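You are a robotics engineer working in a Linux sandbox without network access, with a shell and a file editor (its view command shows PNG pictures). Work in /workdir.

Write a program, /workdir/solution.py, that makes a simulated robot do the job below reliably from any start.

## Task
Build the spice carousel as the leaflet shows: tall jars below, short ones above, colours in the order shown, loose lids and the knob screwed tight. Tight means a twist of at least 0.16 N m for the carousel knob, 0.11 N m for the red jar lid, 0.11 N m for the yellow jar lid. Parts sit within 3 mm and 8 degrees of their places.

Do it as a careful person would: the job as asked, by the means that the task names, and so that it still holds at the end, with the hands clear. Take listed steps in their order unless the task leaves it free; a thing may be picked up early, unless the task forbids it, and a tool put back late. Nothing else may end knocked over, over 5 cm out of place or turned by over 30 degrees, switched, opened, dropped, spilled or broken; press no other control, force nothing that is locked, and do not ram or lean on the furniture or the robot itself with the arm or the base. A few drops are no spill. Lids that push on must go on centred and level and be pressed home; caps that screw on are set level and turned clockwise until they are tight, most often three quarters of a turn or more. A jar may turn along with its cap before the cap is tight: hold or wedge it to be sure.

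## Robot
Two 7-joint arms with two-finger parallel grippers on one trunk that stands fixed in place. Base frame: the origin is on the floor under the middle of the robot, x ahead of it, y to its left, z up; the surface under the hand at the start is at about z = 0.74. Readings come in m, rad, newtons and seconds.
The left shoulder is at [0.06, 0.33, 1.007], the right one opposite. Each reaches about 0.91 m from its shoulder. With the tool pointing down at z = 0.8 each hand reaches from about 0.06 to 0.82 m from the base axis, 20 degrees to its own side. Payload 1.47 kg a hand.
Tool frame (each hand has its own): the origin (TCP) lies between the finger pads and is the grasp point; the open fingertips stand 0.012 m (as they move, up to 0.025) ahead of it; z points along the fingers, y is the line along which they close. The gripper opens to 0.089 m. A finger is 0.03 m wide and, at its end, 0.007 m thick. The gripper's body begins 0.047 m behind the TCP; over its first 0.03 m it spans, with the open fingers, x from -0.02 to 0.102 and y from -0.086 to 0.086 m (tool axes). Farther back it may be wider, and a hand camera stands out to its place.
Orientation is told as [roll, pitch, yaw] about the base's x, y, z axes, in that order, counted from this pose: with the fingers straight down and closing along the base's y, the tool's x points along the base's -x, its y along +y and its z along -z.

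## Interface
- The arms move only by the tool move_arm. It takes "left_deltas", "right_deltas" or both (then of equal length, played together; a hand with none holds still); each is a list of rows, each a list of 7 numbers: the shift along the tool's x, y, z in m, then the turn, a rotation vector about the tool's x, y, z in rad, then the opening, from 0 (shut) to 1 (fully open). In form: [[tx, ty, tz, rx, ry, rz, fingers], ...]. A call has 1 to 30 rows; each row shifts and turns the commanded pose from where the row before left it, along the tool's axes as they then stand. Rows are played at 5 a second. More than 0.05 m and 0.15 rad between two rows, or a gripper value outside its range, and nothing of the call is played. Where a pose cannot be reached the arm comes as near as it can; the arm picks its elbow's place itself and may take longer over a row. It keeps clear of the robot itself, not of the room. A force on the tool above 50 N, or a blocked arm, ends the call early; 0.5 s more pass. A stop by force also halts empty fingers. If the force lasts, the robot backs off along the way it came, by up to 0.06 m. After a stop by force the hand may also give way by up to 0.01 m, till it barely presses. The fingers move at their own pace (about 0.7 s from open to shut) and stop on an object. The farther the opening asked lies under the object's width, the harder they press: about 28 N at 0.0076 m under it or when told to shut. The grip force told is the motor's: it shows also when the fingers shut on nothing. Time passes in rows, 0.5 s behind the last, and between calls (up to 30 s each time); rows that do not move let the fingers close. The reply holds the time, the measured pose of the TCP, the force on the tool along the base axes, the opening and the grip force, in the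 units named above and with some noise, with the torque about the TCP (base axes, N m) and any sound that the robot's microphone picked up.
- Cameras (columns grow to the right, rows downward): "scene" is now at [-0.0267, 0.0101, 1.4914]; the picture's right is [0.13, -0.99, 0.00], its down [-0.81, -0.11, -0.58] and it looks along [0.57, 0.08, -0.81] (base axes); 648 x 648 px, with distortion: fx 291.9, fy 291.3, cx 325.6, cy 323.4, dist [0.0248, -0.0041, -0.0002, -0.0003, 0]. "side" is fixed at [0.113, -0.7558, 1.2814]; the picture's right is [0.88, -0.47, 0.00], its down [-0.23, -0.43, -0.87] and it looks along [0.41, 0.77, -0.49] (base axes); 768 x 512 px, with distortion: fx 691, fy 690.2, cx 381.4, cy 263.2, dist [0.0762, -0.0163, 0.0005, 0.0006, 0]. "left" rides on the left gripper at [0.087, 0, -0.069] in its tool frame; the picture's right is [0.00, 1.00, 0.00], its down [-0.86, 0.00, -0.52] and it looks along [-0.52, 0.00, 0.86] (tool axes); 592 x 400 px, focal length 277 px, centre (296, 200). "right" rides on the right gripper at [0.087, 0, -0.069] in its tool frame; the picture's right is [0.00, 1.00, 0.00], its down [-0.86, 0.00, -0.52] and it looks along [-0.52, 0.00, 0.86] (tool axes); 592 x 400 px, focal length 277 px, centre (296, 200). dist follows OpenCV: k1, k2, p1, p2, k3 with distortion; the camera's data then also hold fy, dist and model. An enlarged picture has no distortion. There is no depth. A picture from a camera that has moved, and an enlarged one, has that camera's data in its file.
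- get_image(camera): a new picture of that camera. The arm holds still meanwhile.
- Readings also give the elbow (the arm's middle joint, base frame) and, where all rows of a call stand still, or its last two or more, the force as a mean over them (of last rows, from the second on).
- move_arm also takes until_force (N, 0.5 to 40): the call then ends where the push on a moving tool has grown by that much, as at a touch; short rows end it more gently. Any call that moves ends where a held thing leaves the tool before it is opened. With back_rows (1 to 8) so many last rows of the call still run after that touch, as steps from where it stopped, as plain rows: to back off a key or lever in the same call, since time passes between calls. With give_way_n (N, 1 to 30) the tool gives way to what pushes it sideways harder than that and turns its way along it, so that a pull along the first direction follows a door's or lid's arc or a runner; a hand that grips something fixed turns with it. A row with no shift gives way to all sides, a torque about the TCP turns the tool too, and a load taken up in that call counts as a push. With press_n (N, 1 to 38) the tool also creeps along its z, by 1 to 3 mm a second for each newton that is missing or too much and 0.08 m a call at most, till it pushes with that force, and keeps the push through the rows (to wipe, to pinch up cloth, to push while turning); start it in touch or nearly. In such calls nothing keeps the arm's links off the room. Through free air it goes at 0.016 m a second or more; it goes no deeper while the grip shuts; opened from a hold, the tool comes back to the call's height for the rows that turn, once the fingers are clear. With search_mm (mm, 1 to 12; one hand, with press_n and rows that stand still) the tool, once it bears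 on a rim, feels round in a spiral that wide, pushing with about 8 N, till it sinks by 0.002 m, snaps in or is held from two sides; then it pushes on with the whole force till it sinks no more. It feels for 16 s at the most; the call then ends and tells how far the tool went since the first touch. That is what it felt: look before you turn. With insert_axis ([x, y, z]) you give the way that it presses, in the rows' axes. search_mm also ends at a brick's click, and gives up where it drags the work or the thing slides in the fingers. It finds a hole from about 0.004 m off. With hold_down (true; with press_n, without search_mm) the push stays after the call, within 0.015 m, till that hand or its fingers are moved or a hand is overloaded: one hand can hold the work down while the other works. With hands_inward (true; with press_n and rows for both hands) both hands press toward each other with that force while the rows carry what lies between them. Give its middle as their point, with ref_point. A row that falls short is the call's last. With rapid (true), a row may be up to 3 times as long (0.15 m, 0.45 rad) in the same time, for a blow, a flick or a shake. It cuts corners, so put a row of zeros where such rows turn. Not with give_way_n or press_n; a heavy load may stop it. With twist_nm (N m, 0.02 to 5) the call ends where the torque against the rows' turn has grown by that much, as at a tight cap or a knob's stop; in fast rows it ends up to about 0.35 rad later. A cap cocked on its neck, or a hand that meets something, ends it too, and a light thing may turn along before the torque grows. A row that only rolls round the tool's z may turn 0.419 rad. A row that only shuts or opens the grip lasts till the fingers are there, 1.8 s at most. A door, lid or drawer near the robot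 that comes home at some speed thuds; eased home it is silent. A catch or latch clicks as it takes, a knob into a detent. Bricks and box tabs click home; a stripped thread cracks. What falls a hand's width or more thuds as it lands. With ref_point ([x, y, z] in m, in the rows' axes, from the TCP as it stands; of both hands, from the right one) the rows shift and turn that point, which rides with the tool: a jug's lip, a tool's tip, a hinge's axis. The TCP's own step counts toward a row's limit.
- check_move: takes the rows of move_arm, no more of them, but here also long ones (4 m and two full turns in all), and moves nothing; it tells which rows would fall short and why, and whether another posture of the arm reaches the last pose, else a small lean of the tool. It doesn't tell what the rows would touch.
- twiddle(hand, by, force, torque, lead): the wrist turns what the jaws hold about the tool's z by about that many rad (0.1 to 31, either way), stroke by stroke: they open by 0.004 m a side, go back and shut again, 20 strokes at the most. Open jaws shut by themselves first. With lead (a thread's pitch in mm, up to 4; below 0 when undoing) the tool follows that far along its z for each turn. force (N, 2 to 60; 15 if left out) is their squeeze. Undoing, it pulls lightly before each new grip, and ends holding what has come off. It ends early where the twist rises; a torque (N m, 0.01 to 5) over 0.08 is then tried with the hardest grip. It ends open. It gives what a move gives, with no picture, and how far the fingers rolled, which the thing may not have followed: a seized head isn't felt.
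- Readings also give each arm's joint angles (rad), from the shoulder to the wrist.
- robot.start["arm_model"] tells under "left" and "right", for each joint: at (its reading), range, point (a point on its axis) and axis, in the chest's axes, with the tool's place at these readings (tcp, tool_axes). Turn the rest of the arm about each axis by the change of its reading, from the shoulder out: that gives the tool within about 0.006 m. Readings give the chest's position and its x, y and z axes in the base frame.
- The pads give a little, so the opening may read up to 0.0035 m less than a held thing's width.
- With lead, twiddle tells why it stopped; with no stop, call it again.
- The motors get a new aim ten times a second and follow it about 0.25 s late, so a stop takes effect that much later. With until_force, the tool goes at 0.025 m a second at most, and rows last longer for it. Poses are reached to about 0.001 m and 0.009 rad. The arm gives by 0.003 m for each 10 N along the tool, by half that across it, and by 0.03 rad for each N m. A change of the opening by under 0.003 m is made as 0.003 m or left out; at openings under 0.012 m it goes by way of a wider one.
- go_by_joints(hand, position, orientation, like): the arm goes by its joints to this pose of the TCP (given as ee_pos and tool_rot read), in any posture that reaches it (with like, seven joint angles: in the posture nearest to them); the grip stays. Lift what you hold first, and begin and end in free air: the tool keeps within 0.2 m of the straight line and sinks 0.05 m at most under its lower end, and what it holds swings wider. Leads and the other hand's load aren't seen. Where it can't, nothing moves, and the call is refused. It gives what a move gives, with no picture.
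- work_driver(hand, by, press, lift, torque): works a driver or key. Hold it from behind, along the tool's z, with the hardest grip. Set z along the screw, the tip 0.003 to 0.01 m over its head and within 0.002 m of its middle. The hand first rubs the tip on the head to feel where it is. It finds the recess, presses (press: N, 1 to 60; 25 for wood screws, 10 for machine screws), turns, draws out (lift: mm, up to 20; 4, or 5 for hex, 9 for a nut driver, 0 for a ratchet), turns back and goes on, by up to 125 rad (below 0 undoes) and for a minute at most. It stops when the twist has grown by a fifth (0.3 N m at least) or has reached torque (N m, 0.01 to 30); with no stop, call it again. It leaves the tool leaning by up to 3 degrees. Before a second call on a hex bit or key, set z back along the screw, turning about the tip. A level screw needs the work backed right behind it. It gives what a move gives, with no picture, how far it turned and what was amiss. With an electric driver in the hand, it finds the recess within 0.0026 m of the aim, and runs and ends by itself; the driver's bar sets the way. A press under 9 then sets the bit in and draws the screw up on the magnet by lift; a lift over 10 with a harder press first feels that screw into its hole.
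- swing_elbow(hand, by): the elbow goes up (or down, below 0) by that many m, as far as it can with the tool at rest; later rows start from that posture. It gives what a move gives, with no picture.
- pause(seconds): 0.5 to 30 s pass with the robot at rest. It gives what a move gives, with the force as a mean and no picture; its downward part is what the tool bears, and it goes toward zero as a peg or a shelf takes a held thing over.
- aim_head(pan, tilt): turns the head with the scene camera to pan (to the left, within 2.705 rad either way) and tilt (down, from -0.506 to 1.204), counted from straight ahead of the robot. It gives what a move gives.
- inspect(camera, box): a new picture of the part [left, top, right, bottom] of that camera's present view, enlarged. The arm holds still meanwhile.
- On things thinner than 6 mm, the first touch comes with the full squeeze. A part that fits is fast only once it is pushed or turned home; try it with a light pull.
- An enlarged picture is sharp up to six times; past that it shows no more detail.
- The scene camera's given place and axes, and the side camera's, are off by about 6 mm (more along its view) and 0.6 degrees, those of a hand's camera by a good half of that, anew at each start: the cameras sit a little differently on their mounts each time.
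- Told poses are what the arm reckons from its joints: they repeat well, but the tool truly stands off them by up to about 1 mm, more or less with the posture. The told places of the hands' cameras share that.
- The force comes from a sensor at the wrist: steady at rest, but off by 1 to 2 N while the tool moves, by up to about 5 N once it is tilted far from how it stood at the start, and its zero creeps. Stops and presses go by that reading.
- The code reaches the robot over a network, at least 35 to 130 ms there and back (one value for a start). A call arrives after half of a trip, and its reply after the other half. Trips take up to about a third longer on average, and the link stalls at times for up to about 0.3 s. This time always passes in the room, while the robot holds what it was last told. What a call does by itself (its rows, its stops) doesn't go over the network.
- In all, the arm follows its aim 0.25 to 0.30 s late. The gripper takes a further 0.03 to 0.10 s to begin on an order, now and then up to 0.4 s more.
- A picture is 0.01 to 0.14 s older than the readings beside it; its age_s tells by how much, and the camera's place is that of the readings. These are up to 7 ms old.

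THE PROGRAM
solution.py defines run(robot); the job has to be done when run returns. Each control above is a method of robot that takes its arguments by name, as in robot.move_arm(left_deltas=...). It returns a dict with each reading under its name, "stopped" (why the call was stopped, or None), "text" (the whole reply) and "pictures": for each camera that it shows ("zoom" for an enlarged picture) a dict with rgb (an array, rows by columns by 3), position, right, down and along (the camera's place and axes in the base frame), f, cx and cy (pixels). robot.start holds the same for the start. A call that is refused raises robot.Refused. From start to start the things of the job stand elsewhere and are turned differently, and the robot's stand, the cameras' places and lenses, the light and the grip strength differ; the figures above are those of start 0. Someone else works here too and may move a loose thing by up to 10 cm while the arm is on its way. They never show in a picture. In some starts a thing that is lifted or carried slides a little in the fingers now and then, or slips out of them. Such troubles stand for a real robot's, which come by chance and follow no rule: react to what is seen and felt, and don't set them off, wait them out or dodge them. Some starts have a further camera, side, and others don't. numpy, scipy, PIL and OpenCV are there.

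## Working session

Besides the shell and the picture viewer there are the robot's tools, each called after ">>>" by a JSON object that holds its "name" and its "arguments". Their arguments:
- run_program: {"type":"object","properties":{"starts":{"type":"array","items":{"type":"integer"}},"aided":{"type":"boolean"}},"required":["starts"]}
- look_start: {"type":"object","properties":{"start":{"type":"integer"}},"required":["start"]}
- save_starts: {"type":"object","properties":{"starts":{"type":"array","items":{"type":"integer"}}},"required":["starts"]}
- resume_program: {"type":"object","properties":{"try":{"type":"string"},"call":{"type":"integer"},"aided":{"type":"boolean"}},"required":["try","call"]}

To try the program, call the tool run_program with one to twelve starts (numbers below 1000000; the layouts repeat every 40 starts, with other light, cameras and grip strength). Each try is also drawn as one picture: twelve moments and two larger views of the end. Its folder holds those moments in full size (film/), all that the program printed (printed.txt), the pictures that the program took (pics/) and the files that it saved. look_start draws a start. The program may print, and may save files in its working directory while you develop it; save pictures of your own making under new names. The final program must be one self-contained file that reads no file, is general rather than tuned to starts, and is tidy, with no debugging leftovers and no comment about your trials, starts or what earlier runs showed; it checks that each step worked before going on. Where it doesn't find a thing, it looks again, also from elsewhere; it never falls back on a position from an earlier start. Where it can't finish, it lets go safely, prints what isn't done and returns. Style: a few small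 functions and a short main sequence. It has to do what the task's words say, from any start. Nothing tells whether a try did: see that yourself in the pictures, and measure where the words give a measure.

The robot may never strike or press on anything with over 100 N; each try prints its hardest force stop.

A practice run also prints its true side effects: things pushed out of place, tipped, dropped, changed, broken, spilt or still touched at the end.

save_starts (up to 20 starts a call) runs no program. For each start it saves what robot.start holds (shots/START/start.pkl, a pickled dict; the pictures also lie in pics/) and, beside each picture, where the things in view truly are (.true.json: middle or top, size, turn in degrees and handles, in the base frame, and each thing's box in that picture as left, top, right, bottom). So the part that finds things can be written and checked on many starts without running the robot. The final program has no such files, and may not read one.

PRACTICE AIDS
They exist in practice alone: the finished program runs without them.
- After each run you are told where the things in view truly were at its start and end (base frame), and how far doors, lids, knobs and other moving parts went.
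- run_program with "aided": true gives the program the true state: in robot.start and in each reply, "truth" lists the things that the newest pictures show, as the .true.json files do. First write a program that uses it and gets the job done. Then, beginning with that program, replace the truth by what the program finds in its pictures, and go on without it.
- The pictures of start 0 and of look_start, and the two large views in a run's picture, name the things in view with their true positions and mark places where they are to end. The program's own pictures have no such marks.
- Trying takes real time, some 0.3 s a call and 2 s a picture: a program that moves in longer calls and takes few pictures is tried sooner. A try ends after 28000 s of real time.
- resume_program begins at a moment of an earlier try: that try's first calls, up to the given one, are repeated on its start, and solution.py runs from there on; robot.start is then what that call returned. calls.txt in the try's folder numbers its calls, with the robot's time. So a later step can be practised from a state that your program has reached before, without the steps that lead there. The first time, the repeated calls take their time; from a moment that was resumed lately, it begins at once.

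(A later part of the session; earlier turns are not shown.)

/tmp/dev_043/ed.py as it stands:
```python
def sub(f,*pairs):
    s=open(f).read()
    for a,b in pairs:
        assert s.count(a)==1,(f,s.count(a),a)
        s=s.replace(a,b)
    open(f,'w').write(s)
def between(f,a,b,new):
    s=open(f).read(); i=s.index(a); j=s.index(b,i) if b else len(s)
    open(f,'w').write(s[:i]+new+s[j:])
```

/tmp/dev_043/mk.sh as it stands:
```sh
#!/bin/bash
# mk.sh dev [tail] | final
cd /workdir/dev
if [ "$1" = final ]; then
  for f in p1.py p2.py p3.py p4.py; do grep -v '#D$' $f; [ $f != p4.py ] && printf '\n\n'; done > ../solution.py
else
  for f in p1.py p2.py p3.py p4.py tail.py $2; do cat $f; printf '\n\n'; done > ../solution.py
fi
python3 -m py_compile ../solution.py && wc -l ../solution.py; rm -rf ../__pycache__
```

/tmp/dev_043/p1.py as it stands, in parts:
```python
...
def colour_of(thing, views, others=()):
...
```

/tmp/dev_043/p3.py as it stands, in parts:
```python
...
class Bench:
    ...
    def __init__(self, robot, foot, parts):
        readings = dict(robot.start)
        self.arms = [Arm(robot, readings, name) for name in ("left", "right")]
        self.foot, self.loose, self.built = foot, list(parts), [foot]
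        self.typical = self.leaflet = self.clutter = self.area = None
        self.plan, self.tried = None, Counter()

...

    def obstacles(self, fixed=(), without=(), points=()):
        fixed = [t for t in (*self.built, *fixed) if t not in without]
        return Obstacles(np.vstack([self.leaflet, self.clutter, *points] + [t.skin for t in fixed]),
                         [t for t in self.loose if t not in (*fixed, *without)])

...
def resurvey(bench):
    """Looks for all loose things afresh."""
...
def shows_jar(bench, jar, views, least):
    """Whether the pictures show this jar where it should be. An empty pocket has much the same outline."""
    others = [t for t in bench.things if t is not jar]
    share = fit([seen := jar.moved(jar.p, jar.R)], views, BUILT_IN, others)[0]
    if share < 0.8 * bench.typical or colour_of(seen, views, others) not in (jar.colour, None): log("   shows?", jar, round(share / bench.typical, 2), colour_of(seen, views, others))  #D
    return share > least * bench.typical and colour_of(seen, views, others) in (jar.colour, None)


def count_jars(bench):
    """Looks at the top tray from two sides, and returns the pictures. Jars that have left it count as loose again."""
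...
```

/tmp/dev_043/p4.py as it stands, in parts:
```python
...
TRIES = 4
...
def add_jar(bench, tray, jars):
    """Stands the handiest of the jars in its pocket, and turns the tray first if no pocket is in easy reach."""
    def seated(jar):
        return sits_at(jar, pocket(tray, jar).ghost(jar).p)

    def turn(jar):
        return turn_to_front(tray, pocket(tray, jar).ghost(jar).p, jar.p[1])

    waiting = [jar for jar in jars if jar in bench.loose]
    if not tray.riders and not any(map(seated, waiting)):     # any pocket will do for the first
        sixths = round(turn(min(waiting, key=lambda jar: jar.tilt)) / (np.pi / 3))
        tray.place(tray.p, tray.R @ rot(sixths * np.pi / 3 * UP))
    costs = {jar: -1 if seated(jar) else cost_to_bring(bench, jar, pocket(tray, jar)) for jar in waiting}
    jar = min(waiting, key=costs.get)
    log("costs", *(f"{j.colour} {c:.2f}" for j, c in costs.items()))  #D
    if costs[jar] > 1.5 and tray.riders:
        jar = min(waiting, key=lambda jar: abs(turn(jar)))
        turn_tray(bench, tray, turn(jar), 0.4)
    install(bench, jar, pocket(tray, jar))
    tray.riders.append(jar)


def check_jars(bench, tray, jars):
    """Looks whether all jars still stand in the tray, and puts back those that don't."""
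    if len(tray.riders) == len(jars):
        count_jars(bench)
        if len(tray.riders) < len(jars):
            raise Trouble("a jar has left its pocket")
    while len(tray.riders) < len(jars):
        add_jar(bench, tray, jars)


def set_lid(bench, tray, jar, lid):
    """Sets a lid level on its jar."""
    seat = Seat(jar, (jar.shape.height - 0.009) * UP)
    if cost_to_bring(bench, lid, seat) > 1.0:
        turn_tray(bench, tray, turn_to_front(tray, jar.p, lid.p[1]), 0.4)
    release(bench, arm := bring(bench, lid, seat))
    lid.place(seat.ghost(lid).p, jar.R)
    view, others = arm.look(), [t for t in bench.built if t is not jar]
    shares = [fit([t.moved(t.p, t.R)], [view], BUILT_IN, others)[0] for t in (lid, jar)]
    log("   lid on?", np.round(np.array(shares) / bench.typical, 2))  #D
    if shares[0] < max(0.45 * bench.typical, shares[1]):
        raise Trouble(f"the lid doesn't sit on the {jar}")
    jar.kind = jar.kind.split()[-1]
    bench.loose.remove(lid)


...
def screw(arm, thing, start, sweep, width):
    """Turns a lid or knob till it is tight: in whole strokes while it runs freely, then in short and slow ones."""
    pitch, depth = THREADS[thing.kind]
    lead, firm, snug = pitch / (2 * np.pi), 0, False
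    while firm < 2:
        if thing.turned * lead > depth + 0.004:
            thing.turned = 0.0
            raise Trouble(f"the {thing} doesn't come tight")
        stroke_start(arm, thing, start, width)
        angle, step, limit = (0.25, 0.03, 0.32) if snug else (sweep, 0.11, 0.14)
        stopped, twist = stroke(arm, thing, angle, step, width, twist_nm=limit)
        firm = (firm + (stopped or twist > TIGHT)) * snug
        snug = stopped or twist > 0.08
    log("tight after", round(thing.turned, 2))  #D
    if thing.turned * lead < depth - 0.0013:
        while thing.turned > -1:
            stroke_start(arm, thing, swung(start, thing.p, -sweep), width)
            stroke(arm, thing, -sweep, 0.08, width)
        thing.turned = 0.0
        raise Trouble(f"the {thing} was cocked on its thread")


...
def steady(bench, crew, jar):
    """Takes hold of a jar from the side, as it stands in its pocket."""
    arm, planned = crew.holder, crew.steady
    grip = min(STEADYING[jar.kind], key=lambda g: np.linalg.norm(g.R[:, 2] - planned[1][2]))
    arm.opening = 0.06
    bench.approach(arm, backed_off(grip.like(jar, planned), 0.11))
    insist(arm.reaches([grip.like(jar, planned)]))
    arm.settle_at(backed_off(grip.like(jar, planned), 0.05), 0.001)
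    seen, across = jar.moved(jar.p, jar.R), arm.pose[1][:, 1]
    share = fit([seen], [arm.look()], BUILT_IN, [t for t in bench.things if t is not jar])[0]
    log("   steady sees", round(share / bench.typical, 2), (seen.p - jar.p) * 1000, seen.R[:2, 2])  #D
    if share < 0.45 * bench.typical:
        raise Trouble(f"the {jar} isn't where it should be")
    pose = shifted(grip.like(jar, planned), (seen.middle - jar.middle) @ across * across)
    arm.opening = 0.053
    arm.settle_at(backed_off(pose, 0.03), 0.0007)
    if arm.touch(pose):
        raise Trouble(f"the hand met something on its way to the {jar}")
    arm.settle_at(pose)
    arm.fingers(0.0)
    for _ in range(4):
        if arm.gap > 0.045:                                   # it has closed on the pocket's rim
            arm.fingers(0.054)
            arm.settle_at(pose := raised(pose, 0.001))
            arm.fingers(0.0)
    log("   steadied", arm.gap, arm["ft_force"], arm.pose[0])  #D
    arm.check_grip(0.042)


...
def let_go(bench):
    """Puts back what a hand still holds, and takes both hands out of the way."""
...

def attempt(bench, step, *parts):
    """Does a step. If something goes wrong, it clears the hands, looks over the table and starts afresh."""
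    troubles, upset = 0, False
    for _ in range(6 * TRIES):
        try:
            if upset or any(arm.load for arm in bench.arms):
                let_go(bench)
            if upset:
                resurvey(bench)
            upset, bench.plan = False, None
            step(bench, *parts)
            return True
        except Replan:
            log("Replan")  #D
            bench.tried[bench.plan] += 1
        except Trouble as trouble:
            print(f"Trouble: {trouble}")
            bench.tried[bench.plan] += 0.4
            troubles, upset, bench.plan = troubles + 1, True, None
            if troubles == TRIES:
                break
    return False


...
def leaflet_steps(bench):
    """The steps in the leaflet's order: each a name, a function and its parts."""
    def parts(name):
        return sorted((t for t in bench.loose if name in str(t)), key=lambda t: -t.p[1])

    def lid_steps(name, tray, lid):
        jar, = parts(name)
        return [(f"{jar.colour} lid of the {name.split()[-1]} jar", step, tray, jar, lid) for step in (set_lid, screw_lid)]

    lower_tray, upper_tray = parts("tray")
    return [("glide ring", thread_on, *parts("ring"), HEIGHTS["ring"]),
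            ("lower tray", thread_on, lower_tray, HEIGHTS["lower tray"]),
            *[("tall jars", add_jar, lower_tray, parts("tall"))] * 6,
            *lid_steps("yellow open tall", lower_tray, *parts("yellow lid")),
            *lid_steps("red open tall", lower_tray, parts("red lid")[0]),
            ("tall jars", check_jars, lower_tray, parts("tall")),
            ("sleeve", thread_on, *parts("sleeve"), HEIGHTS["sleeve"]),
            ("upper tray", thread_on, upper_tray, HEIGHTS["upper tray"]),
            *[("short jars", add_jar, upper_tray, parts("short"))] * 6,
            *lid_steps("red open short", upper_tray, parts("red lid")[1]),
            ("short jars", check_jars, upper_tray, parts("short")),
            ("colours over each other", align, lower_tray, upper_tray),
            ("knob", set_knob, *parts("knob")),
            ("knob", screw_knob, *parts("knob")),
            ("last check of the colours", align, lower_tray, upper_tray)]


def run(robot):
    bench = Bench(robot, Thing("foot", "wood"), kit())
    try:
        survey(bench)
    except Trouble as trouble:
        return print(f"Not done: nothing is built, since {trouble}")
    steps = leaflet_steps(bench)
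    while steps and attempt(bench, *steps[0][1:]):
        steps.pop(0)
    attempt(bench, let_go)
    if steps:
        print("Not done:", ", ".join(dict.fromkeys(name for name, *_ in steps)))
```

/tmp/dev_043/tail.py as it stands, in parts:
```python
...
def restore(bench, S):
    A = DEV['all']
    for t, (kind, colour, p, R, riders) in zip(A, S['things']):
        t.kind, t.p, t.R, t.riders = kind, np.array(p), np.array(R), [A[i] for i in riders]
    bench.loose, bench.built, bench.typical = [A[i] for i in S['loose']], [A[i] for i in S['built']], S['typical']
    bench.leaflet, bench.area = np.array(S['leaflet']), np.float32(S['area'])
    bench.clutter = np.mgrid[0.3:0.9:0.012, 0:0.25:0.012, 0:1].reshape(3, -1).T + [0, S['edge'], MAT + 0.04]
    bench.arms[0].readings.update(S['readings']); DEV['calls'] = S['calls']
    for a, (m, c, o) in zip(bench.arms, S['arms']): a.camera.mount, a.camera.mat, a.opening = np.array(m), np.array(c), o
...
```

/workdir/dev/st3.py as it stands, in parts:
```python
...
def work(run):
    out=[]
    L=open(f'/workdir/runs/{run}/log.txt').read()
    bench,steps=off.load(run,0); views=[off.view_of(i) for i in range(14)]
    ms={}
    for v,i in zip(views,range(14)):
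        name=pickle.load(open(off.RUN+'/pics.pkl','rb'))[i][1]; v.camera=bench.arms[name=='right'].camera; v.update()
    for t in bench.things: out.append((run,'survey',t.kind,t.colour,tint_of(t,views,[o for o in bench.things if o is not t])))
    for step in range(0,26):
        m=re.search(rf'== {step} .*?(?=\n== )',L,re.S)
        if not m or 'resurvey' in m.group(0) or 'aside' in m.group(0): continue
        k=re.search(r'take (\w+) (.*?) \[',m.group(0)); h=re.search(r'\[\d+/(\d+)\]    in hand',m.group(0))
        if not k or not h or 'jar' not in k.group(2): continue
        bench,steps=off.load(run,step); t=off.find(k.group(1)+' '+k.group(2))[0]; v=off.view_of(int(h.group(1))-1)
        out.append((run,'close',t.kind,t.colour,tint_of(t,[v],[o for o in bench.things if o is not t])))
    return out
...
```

```bash
cd /workdir/dev; cat p1.py
```

```text
"""Builds the spice carousel. Lengths are in metres, angles in radians, places in the base frame."""
from collections import Counter, namedtuple
from copy import copy
from itertools import islice, product

import cv2
import numpy as np
from scipy.spatial.distance import cdist
from scipy.spatial.transform import Rotation

UP = np.array([0.0, 0.0, 1.0])
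MAT = 0.746
CELL = 0.0025
TABLE = (0.30, 1.00, -0.62, 0.74)
POCKET_CIRCLE = 0.058
COLOURS = ("red", "yellow", "green", "blue", "black", "white")      # anticlockwise from above
HUES = {"red": 0.0, "wood": 0.8, "yellow": 1.55, "green": 2.4, "blue": -2.05}


def rot(vector):
    return Rotation.from_rotvec(vector).as_matrix()


def unit(v):
    return v / np.maximum(np.linalg.norm(v, axis=-1, keepdims=True), 1e-12)


def wrap(angle, period=2 * np.pi):
    return (angle + period / 2) % period - period / 2


def level(angle):
    """The level unit vector of an azimuth."""
    return np.stack([np.cos(angle), np.sin(angle), np.zeros_like(angle)], -1)


def bearing(v):
    return np.arctan2(v[1], v[0])


def swing_from(a, b):
    """The shortest turn that takes direction a to direction b, as a rotation vector."""
    axis = np.cross(a, b)
    return unit(axis) * np.arctan2(np.linalg.norm(axis), a @ b)


# ---------------------------------------------------------------- models of the parts and the hand

class Shape:
    """A turned part, in mm as (radius, height): its profile, the circles on it that show, and its coloured ones."""

    def __init__(self, profile, rims, paint, pockets=()):
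        self.r, self.z = np.array(profile, float).T / 1000
        self.height = self.z[-1]
        rims = [(0, *c) for c in rims] + [(POCKET_CIRCLE * level(k * np.pi / 3), *c) for c in pockets for k in range(6)]
        self.rims, self.tangents = np.hstack([self.circle(c, r / 1000, z / 1000) for c, r, z in rims])
        self.paint = np.vstack([self.circle(0, r / 1000, z / 1000)[0] for r, z in paint])
        self.walls = np.array([(np.interp(z, self.z[i:i + 2], self.r[i:i + 2]), z, dr / dz)
                               for i, (dr, dz) in enumerate(zip(np.diff(self.r), np.diff(self.z))) if abs(dr) < 2 * dz
                               for z in np.arange(self.z[i] + 0.0015, self.z[i + 1] - 0.001, 0.003)])
        steps = np.r_[0, np.cumsum(np.hypot(np.diff(self.r), np.diff(self.z)))]
        along = np.unique(np.r_[steps, np.arange(0, steps[-1], 0.009)])
        skin = [*zip(np.interp(along, steps, self.r), np.interp(along, steps, self.z)), (self.r[-1] / 2, self.height)]
        self.skin = np.vstack([self.circle(0, r, z)[0][::2] for r, z in skin] + [self.rims[::3]])

    @staticmethod
    def circle(centre, r, z):
        a = np.linspace(0, 2 * np.pi, 12 + int(r * 900), endpoint=False)
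        return np.array([centre + r * level(a) + z * UP, level(a + np.pi / 2)])

    def outline(self, eye):
        """Points and tangents of the rims, and of the silhouette as seen from eye."""
        r, z, slope = self.walls.T
        cosine = (r + slope * (eye[2] - z)) / max(np.hypot(*eye[:2]), 1e-6)
        r, z, slope, cosine = (np.tile(v[abs(cosine) < 1], 2)[:, None] for v in (r, z, slope, cosine))
        out = level(bearing(eye) + np.arccos(cosine[:, 0]) * np.repeat([1, -1], len(r) // 2))
        return np.vstack([self.rims, r * out + z * UP]), np.vstack([self.tangents, unit(slope * out + UP)])


def jar_shape(height, label, lidded):
    rims = [(21, z) for z in (0.5, *label)]
    band = [(21.2, z) for z in np.linspace(label[0] + 2, label[1] - 2, 4)]
    if lidded:
        return Shape([(21, 0), (21, height - 12), (21.5, height - 12), (21.5, height + 2)],
                     rims + [(21.5, height - 11.5), (21.5, height + 1.6)], band + [(12, height + 2.2), (21.7, height - 5)])
    return Shape([(21, 0), (21, height - 14), (18, height - 12), (18, height)],
                 rims + [(21, height - 14), (18, height - 12), (18, height), (15.8, height)], band)


SHAPES = {
    "foot": Shape([(75, 0), (75, 12), (20, 18), (4, 18), (4, 169), (3.1, 171)], [(75, 0), (75, 12), (3.5, 171)], [(50, 16)]),
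    "tray": Shape([(85, 0), (85, 5), (12.5, 5), (12.5, 30)], [(85, 0), (85, 5), (12.5, 30), (4.2, 30)], [(25, 5.2)],
                  pockets=[(22.3, 14), (25.5, 14)]),
    "ring": Shape([(20, 0), (20, 8)], [(20, 8), (20, 0), (4.2, 7.5)], [(10, 8.2), (15, 8.2)]),
    "sleeve": Shape([(11.2, 0), (11.2, 70)], [(11.2, 70), (11.2, 0), (4.3, 69), (4.3, 1)], [(11.4, 35), (8, 70.2)]),
    "knob": Shape([(12, 0), (12, 15), (8.5, 36), (16.5, 41), (16.5, 54), (11, 60)],
                  [(12, 0), (16.5, 41), (16.5, 54), (11, 60)], [(12.2, 8), (16.7, 47), (6, 60.2)]),
    "lid": Shape([(21.5, 0), (21.5, 14)], [(21.5, 0), (21.5, 13.6)], [(8, 14.2), (15, 14.2), (21.7, 7)]),
    "tall": jar_shape(82, (16.5, 52.5), True), "open tall": jar_shape(82, (16.5, 52.5), False),
    "short": jar_shape(52, (11, 34), True), "open short": jar_shape(52, (11, 34), False),
}


class Thing:
    """A part with its pose: p is the middle of its underside, the third column of R its axis."""

    def __init__(self, kind, colour=None, p=None, R=np.eye(3)):
        self.kind, self.colour, self.p, self.R = kind, colour, p, R
        self.riders, self.turned, self.was_missed = [], 0.0, False

    def __str__(self):
        return f"{self.colour} {self.kind}" + " jar" * self.is_jar

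    @property
    def is_jar(self):
        return self.kind.endswith(("tall", "short"))

    @property
    def shape(self):
        return SHAPES[self.kind]

    def at(self, height):
        return self.p + height * self.R[:, 2]

    @property
    def middle(self):
        return self.at(self.shape.height / 2)

    @property
    def skin(self):
        return self.p + self.shape.skin @ self.R.T

    @property
    def tilt(self):
        return np.arccos(np.clip(self.R[2, 2], -1, 1))

    @property
    def is_down(self):
        return self.skin[:, 2].min() < MAT + 0.015

    def moved(self, p, R=np.eye(3)):
        return Thing(self.kind, self.colour, np.array(p, float), R)

    def place(self, p, R):
        """Gives the part a new pose; what rides on it goes along."""
        for rider in self.riders:
            rider.place(p + R @ self.R.T @ (rider.p - self.p), R @ self.R.T @ rider.R)
        self.p, self.R = p, R

    def holds(self, points, margin=0.0):
        """Which points lie in the part, grown by margin."""
        q, s = (points - self.p) @ self.R, self.shape
        return np.hypot(q[..., 0], q[..., 1]) < np.interp(q[..., 2], s.z, s.r, -1, -1) + margin

    def in_sight(self, points, eye, others=()):
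        """Which of these points on the part are not hidden from eye by the part itself or by others."""
        rays = points[:, None] + unit(eye - points)[:, None] * np.r_[0.001, 0.003:0.15:0.005][:, None]
        hidden = self.holds(rays, -0.0003).any(1)
        for other in others:
            gap = np.linalg.norm(rays[:, ::4] - other.middle, axis=2).min(initial=1)
            if other is not self and gap < other.shape.r.max() + other.shape.height / 2 + 0.01:
                hidden |= other.holds(rays[:, 1:], 0.0015).any(1)
        return ~hidden

    def outline(self, eye, others=()):
        points, tangents = self.shape.outline((eye - self.p) @ self.R)
        points, tangents = self.p + points @ self.R.T, tangents @ self.R.T
        seen = self.in_sight(points, eye, others)
        pieces = [(points[seen], tangents[seen])] + [jar.outline(eye, others) for jar in self.riders]
        return tuple(np.vstack(piece) for piece in zip(*pieces))


def tip_reach(gap):
    """How far the fingertips stand ahead of the TCP at this opening."""
    return np.sqrt(0.0547 ** 2 - (gap / 2 - 0.0094) ** 2) - 0.030


def hand_boxes(gap):
    """The +y half of the hand as boxes (x0, x1, y0, y1, z0, z1) in the tool frame, fingers first."""
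    h, t = gap / 2, tip_reach(gap)
    return np.array([
        [-0.015, 0.015, h, h + 0.007, t - 0.038, t], [-0.009, 0.009, h, h + 0.013, t - 0.038, t - 0.008],
        [-0.014, 0.014, h - 0.002, h + 0.019, -0.047, t - 0.038], [-0.007, 0.007, h, h + 0.033, -0.047, -0.028],
        [-0.007, 0.007, 0, 0.055 + 0.35 * gap, -0.07, -0.038], [-0.025, 0.029, 0, 0.051, -0.085, -0.047],
        [-0.037, 0.037, 0, 0.052, -0.22, -0.085], [-0.056, 0, 0, 0.017, -0.119, -0.082],
        [0.075, 0.112, 0, 0.013, -0.096, -0.062], [0.035, 0.08, 0, 0.007, -0.125, -0.086],
        [-0.06, 0.06, 0, 0.06, -0.3, -0.2]])


def box_corners(boxes):
    """The corners of the boxes and of their mirror images."""
    corners = np.stack([boxes[:, [i, j, k]] for i in (0, 1) for j in (2, 3) for k in (4, 5)], 1)
    return np.vstack([corners, corners * [1, -1, 1]])


# ---------------------------------------------------------------- seeing

CAMERA_AT = np.array([0.0867, 0.0, -0.0688])
CAMERA_AXES = rot([0, -0.5435, 0]) @ rot([0, 0, np.pi / 2])


class Camera:
    """What is learnt about a hand camera: the error of its mount and the colour in which it shows the mat."""

    def __init__(self):
        self.mount = np.zeros(6)
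        self.mat = np.ones(3)


class View:
    """One picture of a hand camera."""

    def __init__(self, picture, camera, tool_p, tool_R, gap):
        self.camera, self.tool_p, self.tool_R, self.gap = camera, tool_p, tool_R, gap
        self.f, self.centre = picture["f"], np.array([picture["cx"], picture["cy"]]) - 0.5
        self.image = cv2.GaussianBlur(np.float32(picture["rgb"]), (0, 0), 0.7) + 5
        self.update()

    def update(self):
        """Places the camera by what is known of its mount, and masks the fingers."""
        self.p = self.tool_p + self.tool_R @ (CAMERA_AT + CAMERA_AXES @ self.camera.mount[:3])
        self.R = self.tool_R @ CAMERA_AXES @ rot(self.camera.mount[3:])
        self.clear = np.pad(np.ones(np.array(self.image.shape[:2]) - 6, np.float32), 3)
        for corners in box_corners(hand_boxes(self.gap)[:6] + [-0.001, 0.001] * 3):
            pixels = self.project(self.tool_p + corners @ self.tool_R.T)
            cv2.fillConvexPoly(self.clear, cv2.convexHull(np.int32(pixels)), 0)

    def project(self, points):
        q = (points - self.p) @ self.R
        return self.centre + self.f * q[..., :2] / np.maximum(q[..., 2:], 0.005)

    def sample(self, image, pixels):
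        return cv2.remap(image, np.float32(pixels), None, cv2.INTER_LINEAR)

    def shows(self, points):
        return self.sample(self.clear, self.project(points)[None])[0] > 0.99 if len(points) else np.zeros(0, bool)

    def flat(self, image, corner, size, z):
        """The image as laid on the level plane z: a grid of size (nx, ny) that starts at corner."""
        K = np.array([[self.f, 0, self.centre[0]], [0, self.f, self.centre[1]], [0, 0, 1]])
        H = K @ self.R.T @ np.column_stack([[0, CELL, 0], [CELL, 0, 0], np.r_[corner, z] - self.p])
        return cv2.warpPerspective(image, H, size[::-1], flags=cv2.INTER_LINEAR | cv2.WARP_INVERSE_MAP)

    def edges(self, thing, others, span):
        """Looks up to span across the thing's outline for edges: points, normals, edge pixels, weights."""
        points, tangents = thing.outline(self.p, others)
        shown = self.shows(points)
        if shown.sum() < 8:
            return None
        points, u = points[shown], self.project(points[shown])
        normals = unit(self.project(points + 1e-4 * tangents[shown]) - u)[:, ::-1] * [1, -1]
        span = max(span * self.f / np.linalg.norm(thing.middle - self.p), 1.5)
        offsets = np.arange(-np.ceil(span) - 1, np.ceil(span) + 1.1, 0.5)
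        lines = u[:, None] + offsets[:, None] * normals[:, None]
        along = normals[:, None, ::-1] * [1, -1]
        colours = sum(self.sample(self.image, lines + k * along) for k in (-1, 0, 1)) / 3
        slope = np.linalg.norm(colours[:, 2:] - colours[:, :-2], axis=2)
        a, b, c, offsets = slope[:, :-2], slope[:, 1:-1], slope[:, 2:], offsets[2:-2]
        peaks = np.where((b >= a) & (b > c) & (self.sample(self.clear, lines[:, 2:-2]) > 0.99), b, 0)
        best = np.arange(len(u)), np.argmax(np.sqrt(peaks) * np.exp(-0.7 * (offsets / span) ** 2), 1)
        shift = offsets[best[1]] + 0.25 * (a - c)[best] / np.minimum((a - 2 * b + c)[best], -1e-6)
        contrast = peaks[best] / (colours[:, 2:-2][best].mean(1) + 15)
        return points, normals, u + np.clip(shift, -span, span)[:, None] * normals, np.minimum(contrast / 0.12, 1) ** 2


STANDING = np.array([0.02, 0.02, 1e-5, 1e-5, 1e-5, 1e-5])          # how freely a fit may shift and turn a part
FREE = np.array([0.01, 0.01, 0.01, 0.2, 0.2, 1e-5])
MOUNT = np.array([0.004, 0.004, 0.004, 0.01, 0.01, 0.01])


def fit(things, views, freedom, others=(), spans=(0.005, 0.003, 0.0015, 0.001), cameras=()):
    """Moves the things, and the mounts of the cameras given, till their outlines lie on the views' edges.

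    Returns for each thing the share of its visible outline that is borne out."""
    sigma = np.concatenate([freedom + (t.kind == "tray") * np.r_[0, 0, 0, 0, 0, 0.3] for t in things]
                           + [MOUNT] * len(cameras))
    total = np.concatenate([np.zeros(6 * len(things))] + [c.mount for c in cameras])
    for span in spans:
        found = [(i, v, (e[0] - t.p) @ t.R, *e[1:]) for i, t in enumerate(things) for v in views
                 if (e := v.edges(t, others, span))]
        for _ in range(3):
            A, b = np.diag(sigma ** -2.0), -total / sigma ** 2
            hits, counts = np.zeros(len(things)), np.full(len(things), 10.0)
            for i, view, local, normals, pixels, weights in found:
                t, R = things[i], view.R
                q = (t.p + local @ t.R.T - view.p) @ R
                error = ((view.centre + view.f * q[:, :2] / q[:, 2:] - pixels) * normals).sum(1)
                g = view.f / q[:, 2:] * np.c_[normals, -(normals * q[:, :2]).sum(1) / q[:, 2]]
                J, index = np.c_[g @ R.T, np.cross(local, g @ R.T @ t.R)], np.arange(6) + 6 * i
                if view.camera in cameras:
                    J = np.c_[J, -g, np.cross(g, q)]
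                    index = np.r_[index, np.arange(6) + 6 * (len(things) + cameras.index(view.camera))]
                pixel = q[:, 2] / view.f
                w = weights / (1 + (error / np.maximum(span / 3 / pixel, 0.4)) ** 2)
                A[np.ix_(index, index)] += J.T @ (J * w[:, None])
                b[index] -= J.T @ (w * error)
                hits[i] += np.sqrt(weights) @ (abs(error) < np.maximum(0.0007 / pixel, 0.8))
                counts[i] += len(error)
            step = np.linalg.solve(A, b)
            total += step
            for t, d in zip(things, step.reshape(-1, 6)):
                t.place(t.p + d[:3], t.R @ rot(d[3:]))
            for camera, mount in zip(cameras, total.reshape(-1, 6)[len(things):]):
                camera.mount = mount.copy()
            for view in views if cameras else ():
                view.update()
    return hits / counts


def tint_of(thing, views, others=()):
    """The thing's coloured faces against the mat, in logarithms: red over green, green over blue, brightness."""
    paint, samples = thing.shape.paint, [np.zeros((1, 3))]
    normals = np.where(paint[:, 2:] > thing.shape.height, UP, unit(paint * [1, 1, 0])) @ thing.R.T
    points = thing.p + paint @ thing.R.T
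    for view in views:
        seen = points[view.shows(points) & ((unit(view.p - points) * normals).sum(1) > 0.4)]
        seen = seen[thing.in_sight(seen, view.p, others)]
        if len(seen):
            samples.append(np.log(view.sample(view.image, view.project(seen)[None])[0] / view.camera.mat))
    return np.median(np.vstack(samples) @ [[1, 0, 1 / 3], [-1, 1, 1 / 3], [0, -1, 1 / 3]], 0)


def colour_of(thing, views, others=()):
    x, y, brightness = tint_of(thing, views, others)
    if x == y == brightness == 0:
        return None
    if thing.kind == "knob" and np.hypot(x, y) < 0.6 and brightness < -0.3:
        return "wood"
    if np.hypot(x, y) < 0.23:
        return "white" if brightness > -0.15 else "black"
    return min(HUES, key=lambda name: abs(wrap(HUES[name] - np.arctan2(y, x))))


class EdgeStack:
    """The edges on which the views agree, in level slices over a part of the table."""

    STEP = 0.004

    def __init__(self, views):
        self.views, self.corner, self.slices = views, np.array(TABLE[::2]), {}
        self.size = tuple(int(n) for n in (np.array(TABLE[1::2]) - self.corner) / CELL)

    def slice(self, k):
        """Strength and doubled direction of the edges at height k * STEP, as complex numbers."""
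        if k not in self.slices:
            total, seen = np.zeros((*self.size, 2), np.float32), np.zeros(self.size, np.float32)
            for view in self.views:
                image, clear = (view.flat(i, self.corner, self.size, k * self.STEP) for i in (view.image, view.clear))
                gx, gy = (cv2.Sobel(cv2.log(image + 15), -1, *d, scale=0.125) for d in ((0, 1), (1, 0)))
                xx, yy, xy = (cv2.transform(v, np.ones((1, 3))) for v in (gx * gx, gy * gy, gx * gy))
                clear = cv2.erode(clear, None)
                total += np.dstack([xx - yy, 2 * xy]) * (clear / (xx + yy + 0.05 ** 2))[..., None]
                seen += clear
            total = cv2.GaussianBlur(total / (seen[..., None] + 0.5), (0, 0), 0.6)
            self.slices[k] = np.pad(total, ((48, 48), (48, 48), (0, 0)))
        return self.slices[k]

    def match(self, thing):
        """How well the thing, as it is turned and as high as it is, fits with its middle over each cell."""
        points, tangents = thing.outline(thing.middle + 0.4 * UP)
        cells = np.rint((points - thing.middle)[:, :2] / CELL).astype(int) + 48
        sides = 2 * (abs(tangents @ thing.R[:, 2]) > 0.7) + ((points - thing.middle) @ thing.R[:, 1] > 0)
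        total = np.zeros((4, *self.size, 2), np.float32)
        for (i, j), z, (x, y, _), side in zip(cells, points[:, 2], tangents, sides):
            part = self.slice(round(z / self.STEP))[i:i + self.size[0], j:j + self.size[1]]
            total[side] += cv2.multiply(part, (y * y - x * x, -2 * x * y, 0, 0))
        return np.mean([np.sqrt(np.maximum(total[k, ..., 0] + total[k, ..., 1], 0) / np.sum(sides == k)) for k in set(sides)], 0) ** 2

    def guesses(self, poses, count):
        """The best places for a thing that may be posed in any of these ways, best first."""
        scores = np.array([self.match(t) for t in poses])
        best = scores.max(0)
        cells = np.argwhere(best >= cv2.dilate(best, np.ones((7, 7))))
        for i, j in cells[np.argsort(-best[tuple(cells.T)])[:count]]:
            t = poses[scores[:, i, j].argmax()]
            t = t.moved(t.p + np.r_[self.corner + CELL * np.array([i, j]) - t.middle[:2], 0], t.R)
            t.score = best[i, j]  #D
            yield t


def resting(thing, tilt, yaw, ground=MAT):
    """The thing, tilted towards yaw, with its lowest point on the ground."""
    R = rot(yaw * UP) @ rot([0, tilt, 0])
    return thing.moved((ground - (thing.shape.skin @ R[2]).min()) * UP, R)


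def postures(kind, toppled):
    if toppled:
        return [resting(Thing(kind), tilt, yaw, MAT - 0.002) for yaw in np.arange(24) * np.pi / 12
                for tilt in ((1.47,) if kind == "knob" else (1.57, 1.0, 0.3))]
    return [resting(Thing(kind), 0, yaw) for yaw in np.arange(8 if kind == "tray" else 1) * np.pi / 24]


def overlap(a, b):
    return any(t.holds(o.middle + 0.8 * (o.skin - o.middle)).any() for t, o in ((a, b), (b, a)))


def settle(thing, views, others, spans=(0.007, 0.004, 0.002, 0.001)):
    """Fits a loose thing, standing on the mat unless it plainly doesn't. Returns how well it is borne out."""
    free = thing.moved(thing.p, thing.R)
    share = fit([free], views, FREE, others, spans)[0]
    if free.tilt < 0.3:
        thing.p, thing.R = np.r_[free.at(free.shape.height)[:2], MAT], rot(bearing(free.R[:, 0]) * UP)
        standing = fit([thing], views, STANDING, others, spans[-3:])[0]
        if standing > share + (-0.06 if free.is_down else 0.08) or free.tilt < 0.05 and abs(free.p[2] - MAT) < 0.004:
            return standing
    thing.p, thing.R = free.p, free.R
    return share


def variants(guess):
    """Other poses whose outline could be mistaken for this one's."""
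    if guess.tilt < 0.5:
        top = guess.at(guess.shape.height)
        for other in (resting(guess, 0.22, k * np.pi / 3, MAT - 0.006) for k in range(6) if guess.is_jar):
            yield other.moved(other.p + (top - other.at(other.shape.height)) * [1, 1, 0], other.R)
        return
    yaw = bearing(guess.R[:, 2])
    for turn, tilt, shift in product((0, np.pi), {guess.tilt, 1.0}, (-0.008, 0.008)):
        other = resting(guess, tilt, yaw + turn, MAT - 0.004)
        yield other.moved(other.p + (guess.middle - other.middle) * [1, 1, 0] + shift * level(yaw), other.R)


def locate(guess, views, others, good):
    """The best fit near a guess, with its share. A share under good has similar poses tried too."""
    first = guess.moved(guess.p, guess.R)
    fits = [(settle(first, views, others), first)]
    if guess.is_down and (fits[0][0] < good or first.tilt > 0.05):
        fits += [(settle(v, views, others), v) for v in variants(guess if guess.tilt > 0.5 else first)]
    return max(fits, key=lambda f: f[0] + 0.04 * (f[1].tilt < 0.01))


def search(wanted, views, known, typical, leaflet=None):
    """Gives the wanted things their places, standing or toppled. Returns those that weren't found."""
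    stack, wanted, known = EdgeStack(views), list(wanted), list(known)

    def taken(guess):
        behind = leaflet is not None and guess.middle[0] > leaflet[0, 0] and guess.middle[1] < leaflet[:, 1].max()
        return behind or any(overlap(guess, t) for t in known)

    for kinds, ways in ((set(SHAPES) - {"knob"}, [False]), (SHAPES, [False, True])):
        found = []
        for kind, toppled in product({t.kind for t in wanted} & set(kinds), ways):
            colours = [t.colour for t in wanted if t.kind == kind]
            guesses = (g for g in stack.guesses(postures(kind, toppled), 300)
                       if not taken(g) and colour_of(g, views, known) in colours)
            for guess in islice(guesses, len(colours) + 1 + 4 * toppled):
                found.append(locate(guess, views, known, 0.9 * typical))
        for share, guess in sorted(found, key=lambda f: -f[0]):
            colour = colour_of(guess, views, known)
            match = [t for t in wanted if (t.kind, t.colour) == (guess.kind, colour)]
            if match and share > typical * (0.72 if len(ways) == 1 else 0.62) and not taken(guess):
                match[0].p, match[0].R = guess.p, guess.R
                match[0].share = share  #D
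                wanted.remove(match[0])
                known.append(match[0])
    return wanted


def calibrate(views, cameras):
    """Learns the cameras' mounts and the mat's colour from the plainest things in view."""
    for spans in ((0.012, 0.008, 0.005, 0.003), (0.006, 0.004, 0.002, 0.001)):
        stack = EdgeStack(views)
        things = [t for kind, count in (("foot", 1), ("tray", 2), ("tall", 3), ("short", 4), ("ring", 1))
                  for t in stack.guesses(postures(kind, False), count)]
        shares = fit(things, views, STANDING, things, spans, cameras)
    grid = np.mgrid[-0.2:0.1:0.01, -0.3:0.35:0.01, 0:1].reshape(3, -1).T + things[0].p
    for camera in cameras:
        camera.mat = np.median(np.vstack([v.sample(v.image, v.project(grid)[None])[0][v.shows(grid)]
                                          for v in views if v.camera is camera]), 0)
    return np.median(shares)


def leaflet_points(views, foot):
    """The face of the leaflet, whose lower edge is the strongest straight one behind the foot and to its right."""
    stack = EdgeStack(views)
    i, j = ((foot.p[:2] + [0.1, -0.36] - stack.corner) / CELL).astype(int) + 48
    edge = stack.slice(round(MAT / stack.STEP))[i:i + 24, j:j + 130, 0].mean(1)
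    y, z = np.mgrid[-0.48:0.04:0.015, 0:0.28:0.015].reshape(2, -1)
    return foot.p + np.c_[0.095 + CELL * np.argmax(edge > 0.6 * edge.max()) + 0.2 * z, y, z]
```

```bash
cd /workdir; ls runs | tail -30 | tr '\n' ' '; echo; grep -H "shows?" runs/*/log.txt | sed 's/runs\///; s/\/log.txt//' | cut -c1-110 | tail -70
```

```text
039_start33 039_start34 039_start4 039_start9 040_start39 040_start40 040_start43 040_start45 040_start46 040_start47 040_start48 040_start50 040_start51 040_start52 040_start55 040_start56 041_start51 042_start51 043_start49 043_start57 043_start58 043_start59 043_start63 043_start64 043_start65 043_start69 043_start74 043_start76 043_start91 043_start95 
039_start1:[545/64]    shows? white tall jar 0.77 white
039_start16:[131/27]    shows? red open tall jar 0.74 None
039_start16:[519/141]    shows? black tall jar 0.75 black
039_start2:[212/36]    shows? yellow open tall jar 0.78 None
039_start29:[1142/336]    shows? red open tall jar 0.73 None
039_start31:[633/86]    shows? red tall jar 0.71 red
039_start34:[579/71]    shows? black tall jar 0.8 black
039_start34:[579/71]    shows? red tall jar 0.68 red
039_start34:[579/71]    shows? white tall jar 0.67 white
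039_start34:[980/124]    shows? black short jar 0.79 black
039_start34:[980/124]    shows? blue short jar 0.77 blue
039_start34:[980/124]    shows? white short jar 0.76 white
039_start9:[550/63]    shows? black tall jar 0.75 black
039_start9:[550/63]    shows? green tall jar 0.79 green
039_start9:[550/63]    shows? blue tall jar 0.79 blue
039_start9:[550/63]    shows? red tall jar 0.7 red
040_start45:[1167/161]    shows? black short jar 0.73 black
040_start46:[598/80]    shows? red tall jar 0.79 red
040_start46:[950/116]    shows? black short jar 0.74 black
040_start47:[137/27]    shows? red open tall jar 0.78 None
040_start47:[567/65]    shows? black tall jar 0.77 black
040_start47:[567/65]    shows? blue tall jar 0.73 blue
040_start47:[933/103]    shows? black short jar 0.6 black
040_start50:[714/83]    shows? red open short jar 0.75 None
040_start52:[582/76]    shows? red tall jar 0.66 red
043_start49:[605/83]    shows? red tall jar 0.68 red
043_start57:[548/75]    shows? blue tall jar 0.79 blue
043_start57:[926/116]    shows? yellow short jar 0.78 yellow
043_start58:[579/81]    shows? red tall jar 0.61 red
043_start59:[429/83]    shows? red open tall jar 1.06 wood
043_start63:[584/68]    shows? blue tall jar 0.77 blue
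043_start63:[584/68]    shows? red tall jar 0.59 red
043_start63:[584/68]    shows? black tall jar 0.64 black
043_start63:[994/112]    shows? blue short jar 0.73 blue
043_start63:[994/112]    shows? black short jar 0.78 black
043_start64:[621/77]    shows? red tall jar 0.64 red
043_start64:[1010/140]    shows? red short jar 0.68 red
043_start65:[526/65]    shows? red tall jar 0.7 red
043_start65:[706/97]    shows? black short jar 0.8 black
043_start65:[926/120]    shows? black short jar 0.79 black
043_start69:[190/33]    shows? red open tall jar 0.78 None
043_start69:[621/77]    shows? red tall jar 0.63 red
043_start69:[812/109]    shows? red open short jar 0.73 None
043_start76:[991/129]    shows? black short jar 0.75 black
043_start76:[991/129]    shows? white short jar 0.61 white
043_start76:[991/129]    shows? blue short jar 0.7 blue
```

```bash
cd /workdir; grep -n "shows?\|Trouble\|resurvey\|^==\|confirm" runs/043_start59/log.txt | tail -40 | cut -c1-160
```

```text
1:== 0 glide ring call 26 clock 29.9 real 123
7:== 1 lower tray call 57 clock 100.0 real 146
13:== 2 tall jars call 86 clock 142.9 real 166
21:== 3 tall jars call 110 clock 175.0 real 192
29:== 4 tall jars call 135 clock 211.2 real 220
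32:[140/28]    confirm white tall jar 0.17 [-11.5   2.1  -0.4] 0.221 white
33:[140/28] resurvey
36:[177/42]    confirm white tall jar 0.07 [ 5.2 -2.5 -0. ] 0.0 white
49:== 5 tall jars call 222 clock 366.4 real 393
57:== 6 tall jars call 248 clock 400.1 real 417
70:== 7 tall jars call 315 clock 491.5 real 477
90:== 8 yellow lid of the tall jar call 387 clock 593.2 real 550
92:[392/69]    confirm yellow lid 0.8 [-3.   1.6 -6.2] 0.035 yellow
93:[392/69] resurvey
96:[429/83]    shows? red open tall jar 1.06 wood
97:[429/83]    confirm yellow lid 1.07 [ 2.9 -1.7  6.2] 0.0 yellow
105:== 9 yellow lid of the tall jar call 464 clock 699.4 real 609
122:== 10 red lid of the tall jar call 555 clock 841.0 real 757
132:Trouble: the red lid doesn't go on to its seat
133:[608/98] resurvey
136:[643/112]    confirm red open tall jar 0.37 [-2.1 -1.8  2. ] 0.051 red
137:[669/124]    confirm red open tall jar 0.35 [-1.3917 -1.5037  0.8724] 0.025 red
138:[697/136]    confirm red open tall jar 0.33 [-1.3927 -1.4791  0.6204] 0.02 red
139:Trouble: can't find the red open tall jar
140:[705/136] resurvey
143:[740/150]    confirm red open tall jar 0.35 [-1.4411 -1.364   1.5911] 0.038 red
144:[766/162]    confirm red open tall jar 0.34 [-1.4046 -1.3765  1.3977] 0.023 red
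145:[794/174]    confirm red open tall jar 0.32 [-1.353  -1.1339  1.3657] 0.023 red
146:Trouble: can't find the red open tall jar
147:[802/174] resurvey
150:[837/188]    confirm red open tall jar 0.32 [-1.9 -2.   1.9] 0.045 red
151:[863/200]    confirm red open tall jar 0.35 [-1.4 -1.7  0.7] 0.027 red
152:[891/212]    confirm red open tall jar 0.32 [-1.2768 -1.4679  1.1212] 0.022 red
153:Trouble: can't find the red open tall jar
154:FAILED 10 red lid of the tall jar troubles 4 resurveys 5
```

```bash
cd /workdir/dev; cat > e21.py <<'EOF'
from ed import *
sub('p3.py',
 ("""        self.foot, self.loose, self.built = foot, list(parts), [foot]
""", """        self.foot, self.loose, self.built, self.placed = foot, list(parts), [foot], set()
"""),
 ("""    def obstacles(self, fixed=(), without=(), points=()):
""", """    @property
    def lost(self):
        \"\"\"The jars that have left their pockets.\"\"\"
        return [t for t in self.loose if t in self.placed]

    def obstacles(self, fixed=(), without=(), points=()):
"""),
 ("""    return share > least * bench.typical and colour_of(seen, views, others) in (jar.colour, None)
""", """    return share > (least if colour_of(seen, views, others) in (jar.colour, None) else 0.9) * bench.typical
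"""))
sub('p4.py',
 ("""    tray.riders.append(jar)

""", """    tray.riders.append(jar)
    bench.placed.add(jar)

"""),
 ("(0.25, 0.03, 0.32) if snug", "(0.25, 0.03, 0.26) if snug"),
 ("if arm.gap > 0.045:  ", "if arm.gap > 0.0435: "),
 ("""            upset, bench.plan = False, None
""", """            upset, bench.plan = False, None
            put_back(bench)
"""),
 ("""("tall jars", check_jars, lower_tray, parts("tall"))""", """("tall jars", check_jars)"""),
 ("""("short jars", check_jars, upper_tray, parts("short"))""", """("short jars", check_jars)"""),
 ("""    attempt(bench, let_go)
""", """    bench.placed.clear()
    attempt(bench, let_go)
"""))
between('p4.py', 'def check_jars(', 'def set_lid(', '''def put_back(bench):
    while bench.lost:
        add_jar(bench, bench.top, bench.lost)


def check_jars(bench):
    """Looks whether all jars still stand in the top tray, and puts back those that don't."""
    count_jars(bench)
    if bench.lost:
        resurvey(bench)
        put_back(bench)


''')
sub('tail.py',
 ("""    bench.leaflet, bench.area = np.array""", """    bench.placed = {t for t in bench.built if t.is_jar}
    bench.leaflet, bench.area = np.array"""),
 ("""        attempt(bench, let_go)
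""", """        bench.placed.clear(); attempt(bench, let_go)
"""))
EOF
python3 e21.py && ./mk.sh dev; grep -n "0.0435" p4.py
```

```text
1812 ../solution.py
231:        if arm.gap > 0.0435:                                  # it has closed on the pocket's rim
```

```bash
cd /workdir/dev; cat > e22.py <<'EOF'
from ed import *
sub('p1.py', ("from copy import copy\n", "from contextlib import suppress\nfrom copy import copy\n"))
sub('p4.py',
 ("""    bench.placed.clear()
    attempt(bench, let_go)
""", """    withdraw(bench)
"""),
 ("""def attempt(bench, step, *parts):""", '''def withdraw(bench):
    """Leaves the work with the hands clear."""
    for _ in range(TRIES):
        with suppress(Trouble, Replan):
            return let_go(bench)


def attempt(bench, step, *parts):'''))
sub('tail.py', ("bench.placed.clear(); attempt(bench, let_go)", "withdraw(bench)"))
EOF
python3 e22.py && ./mk.sh dev
```

```text
1819 ../solution.py
```

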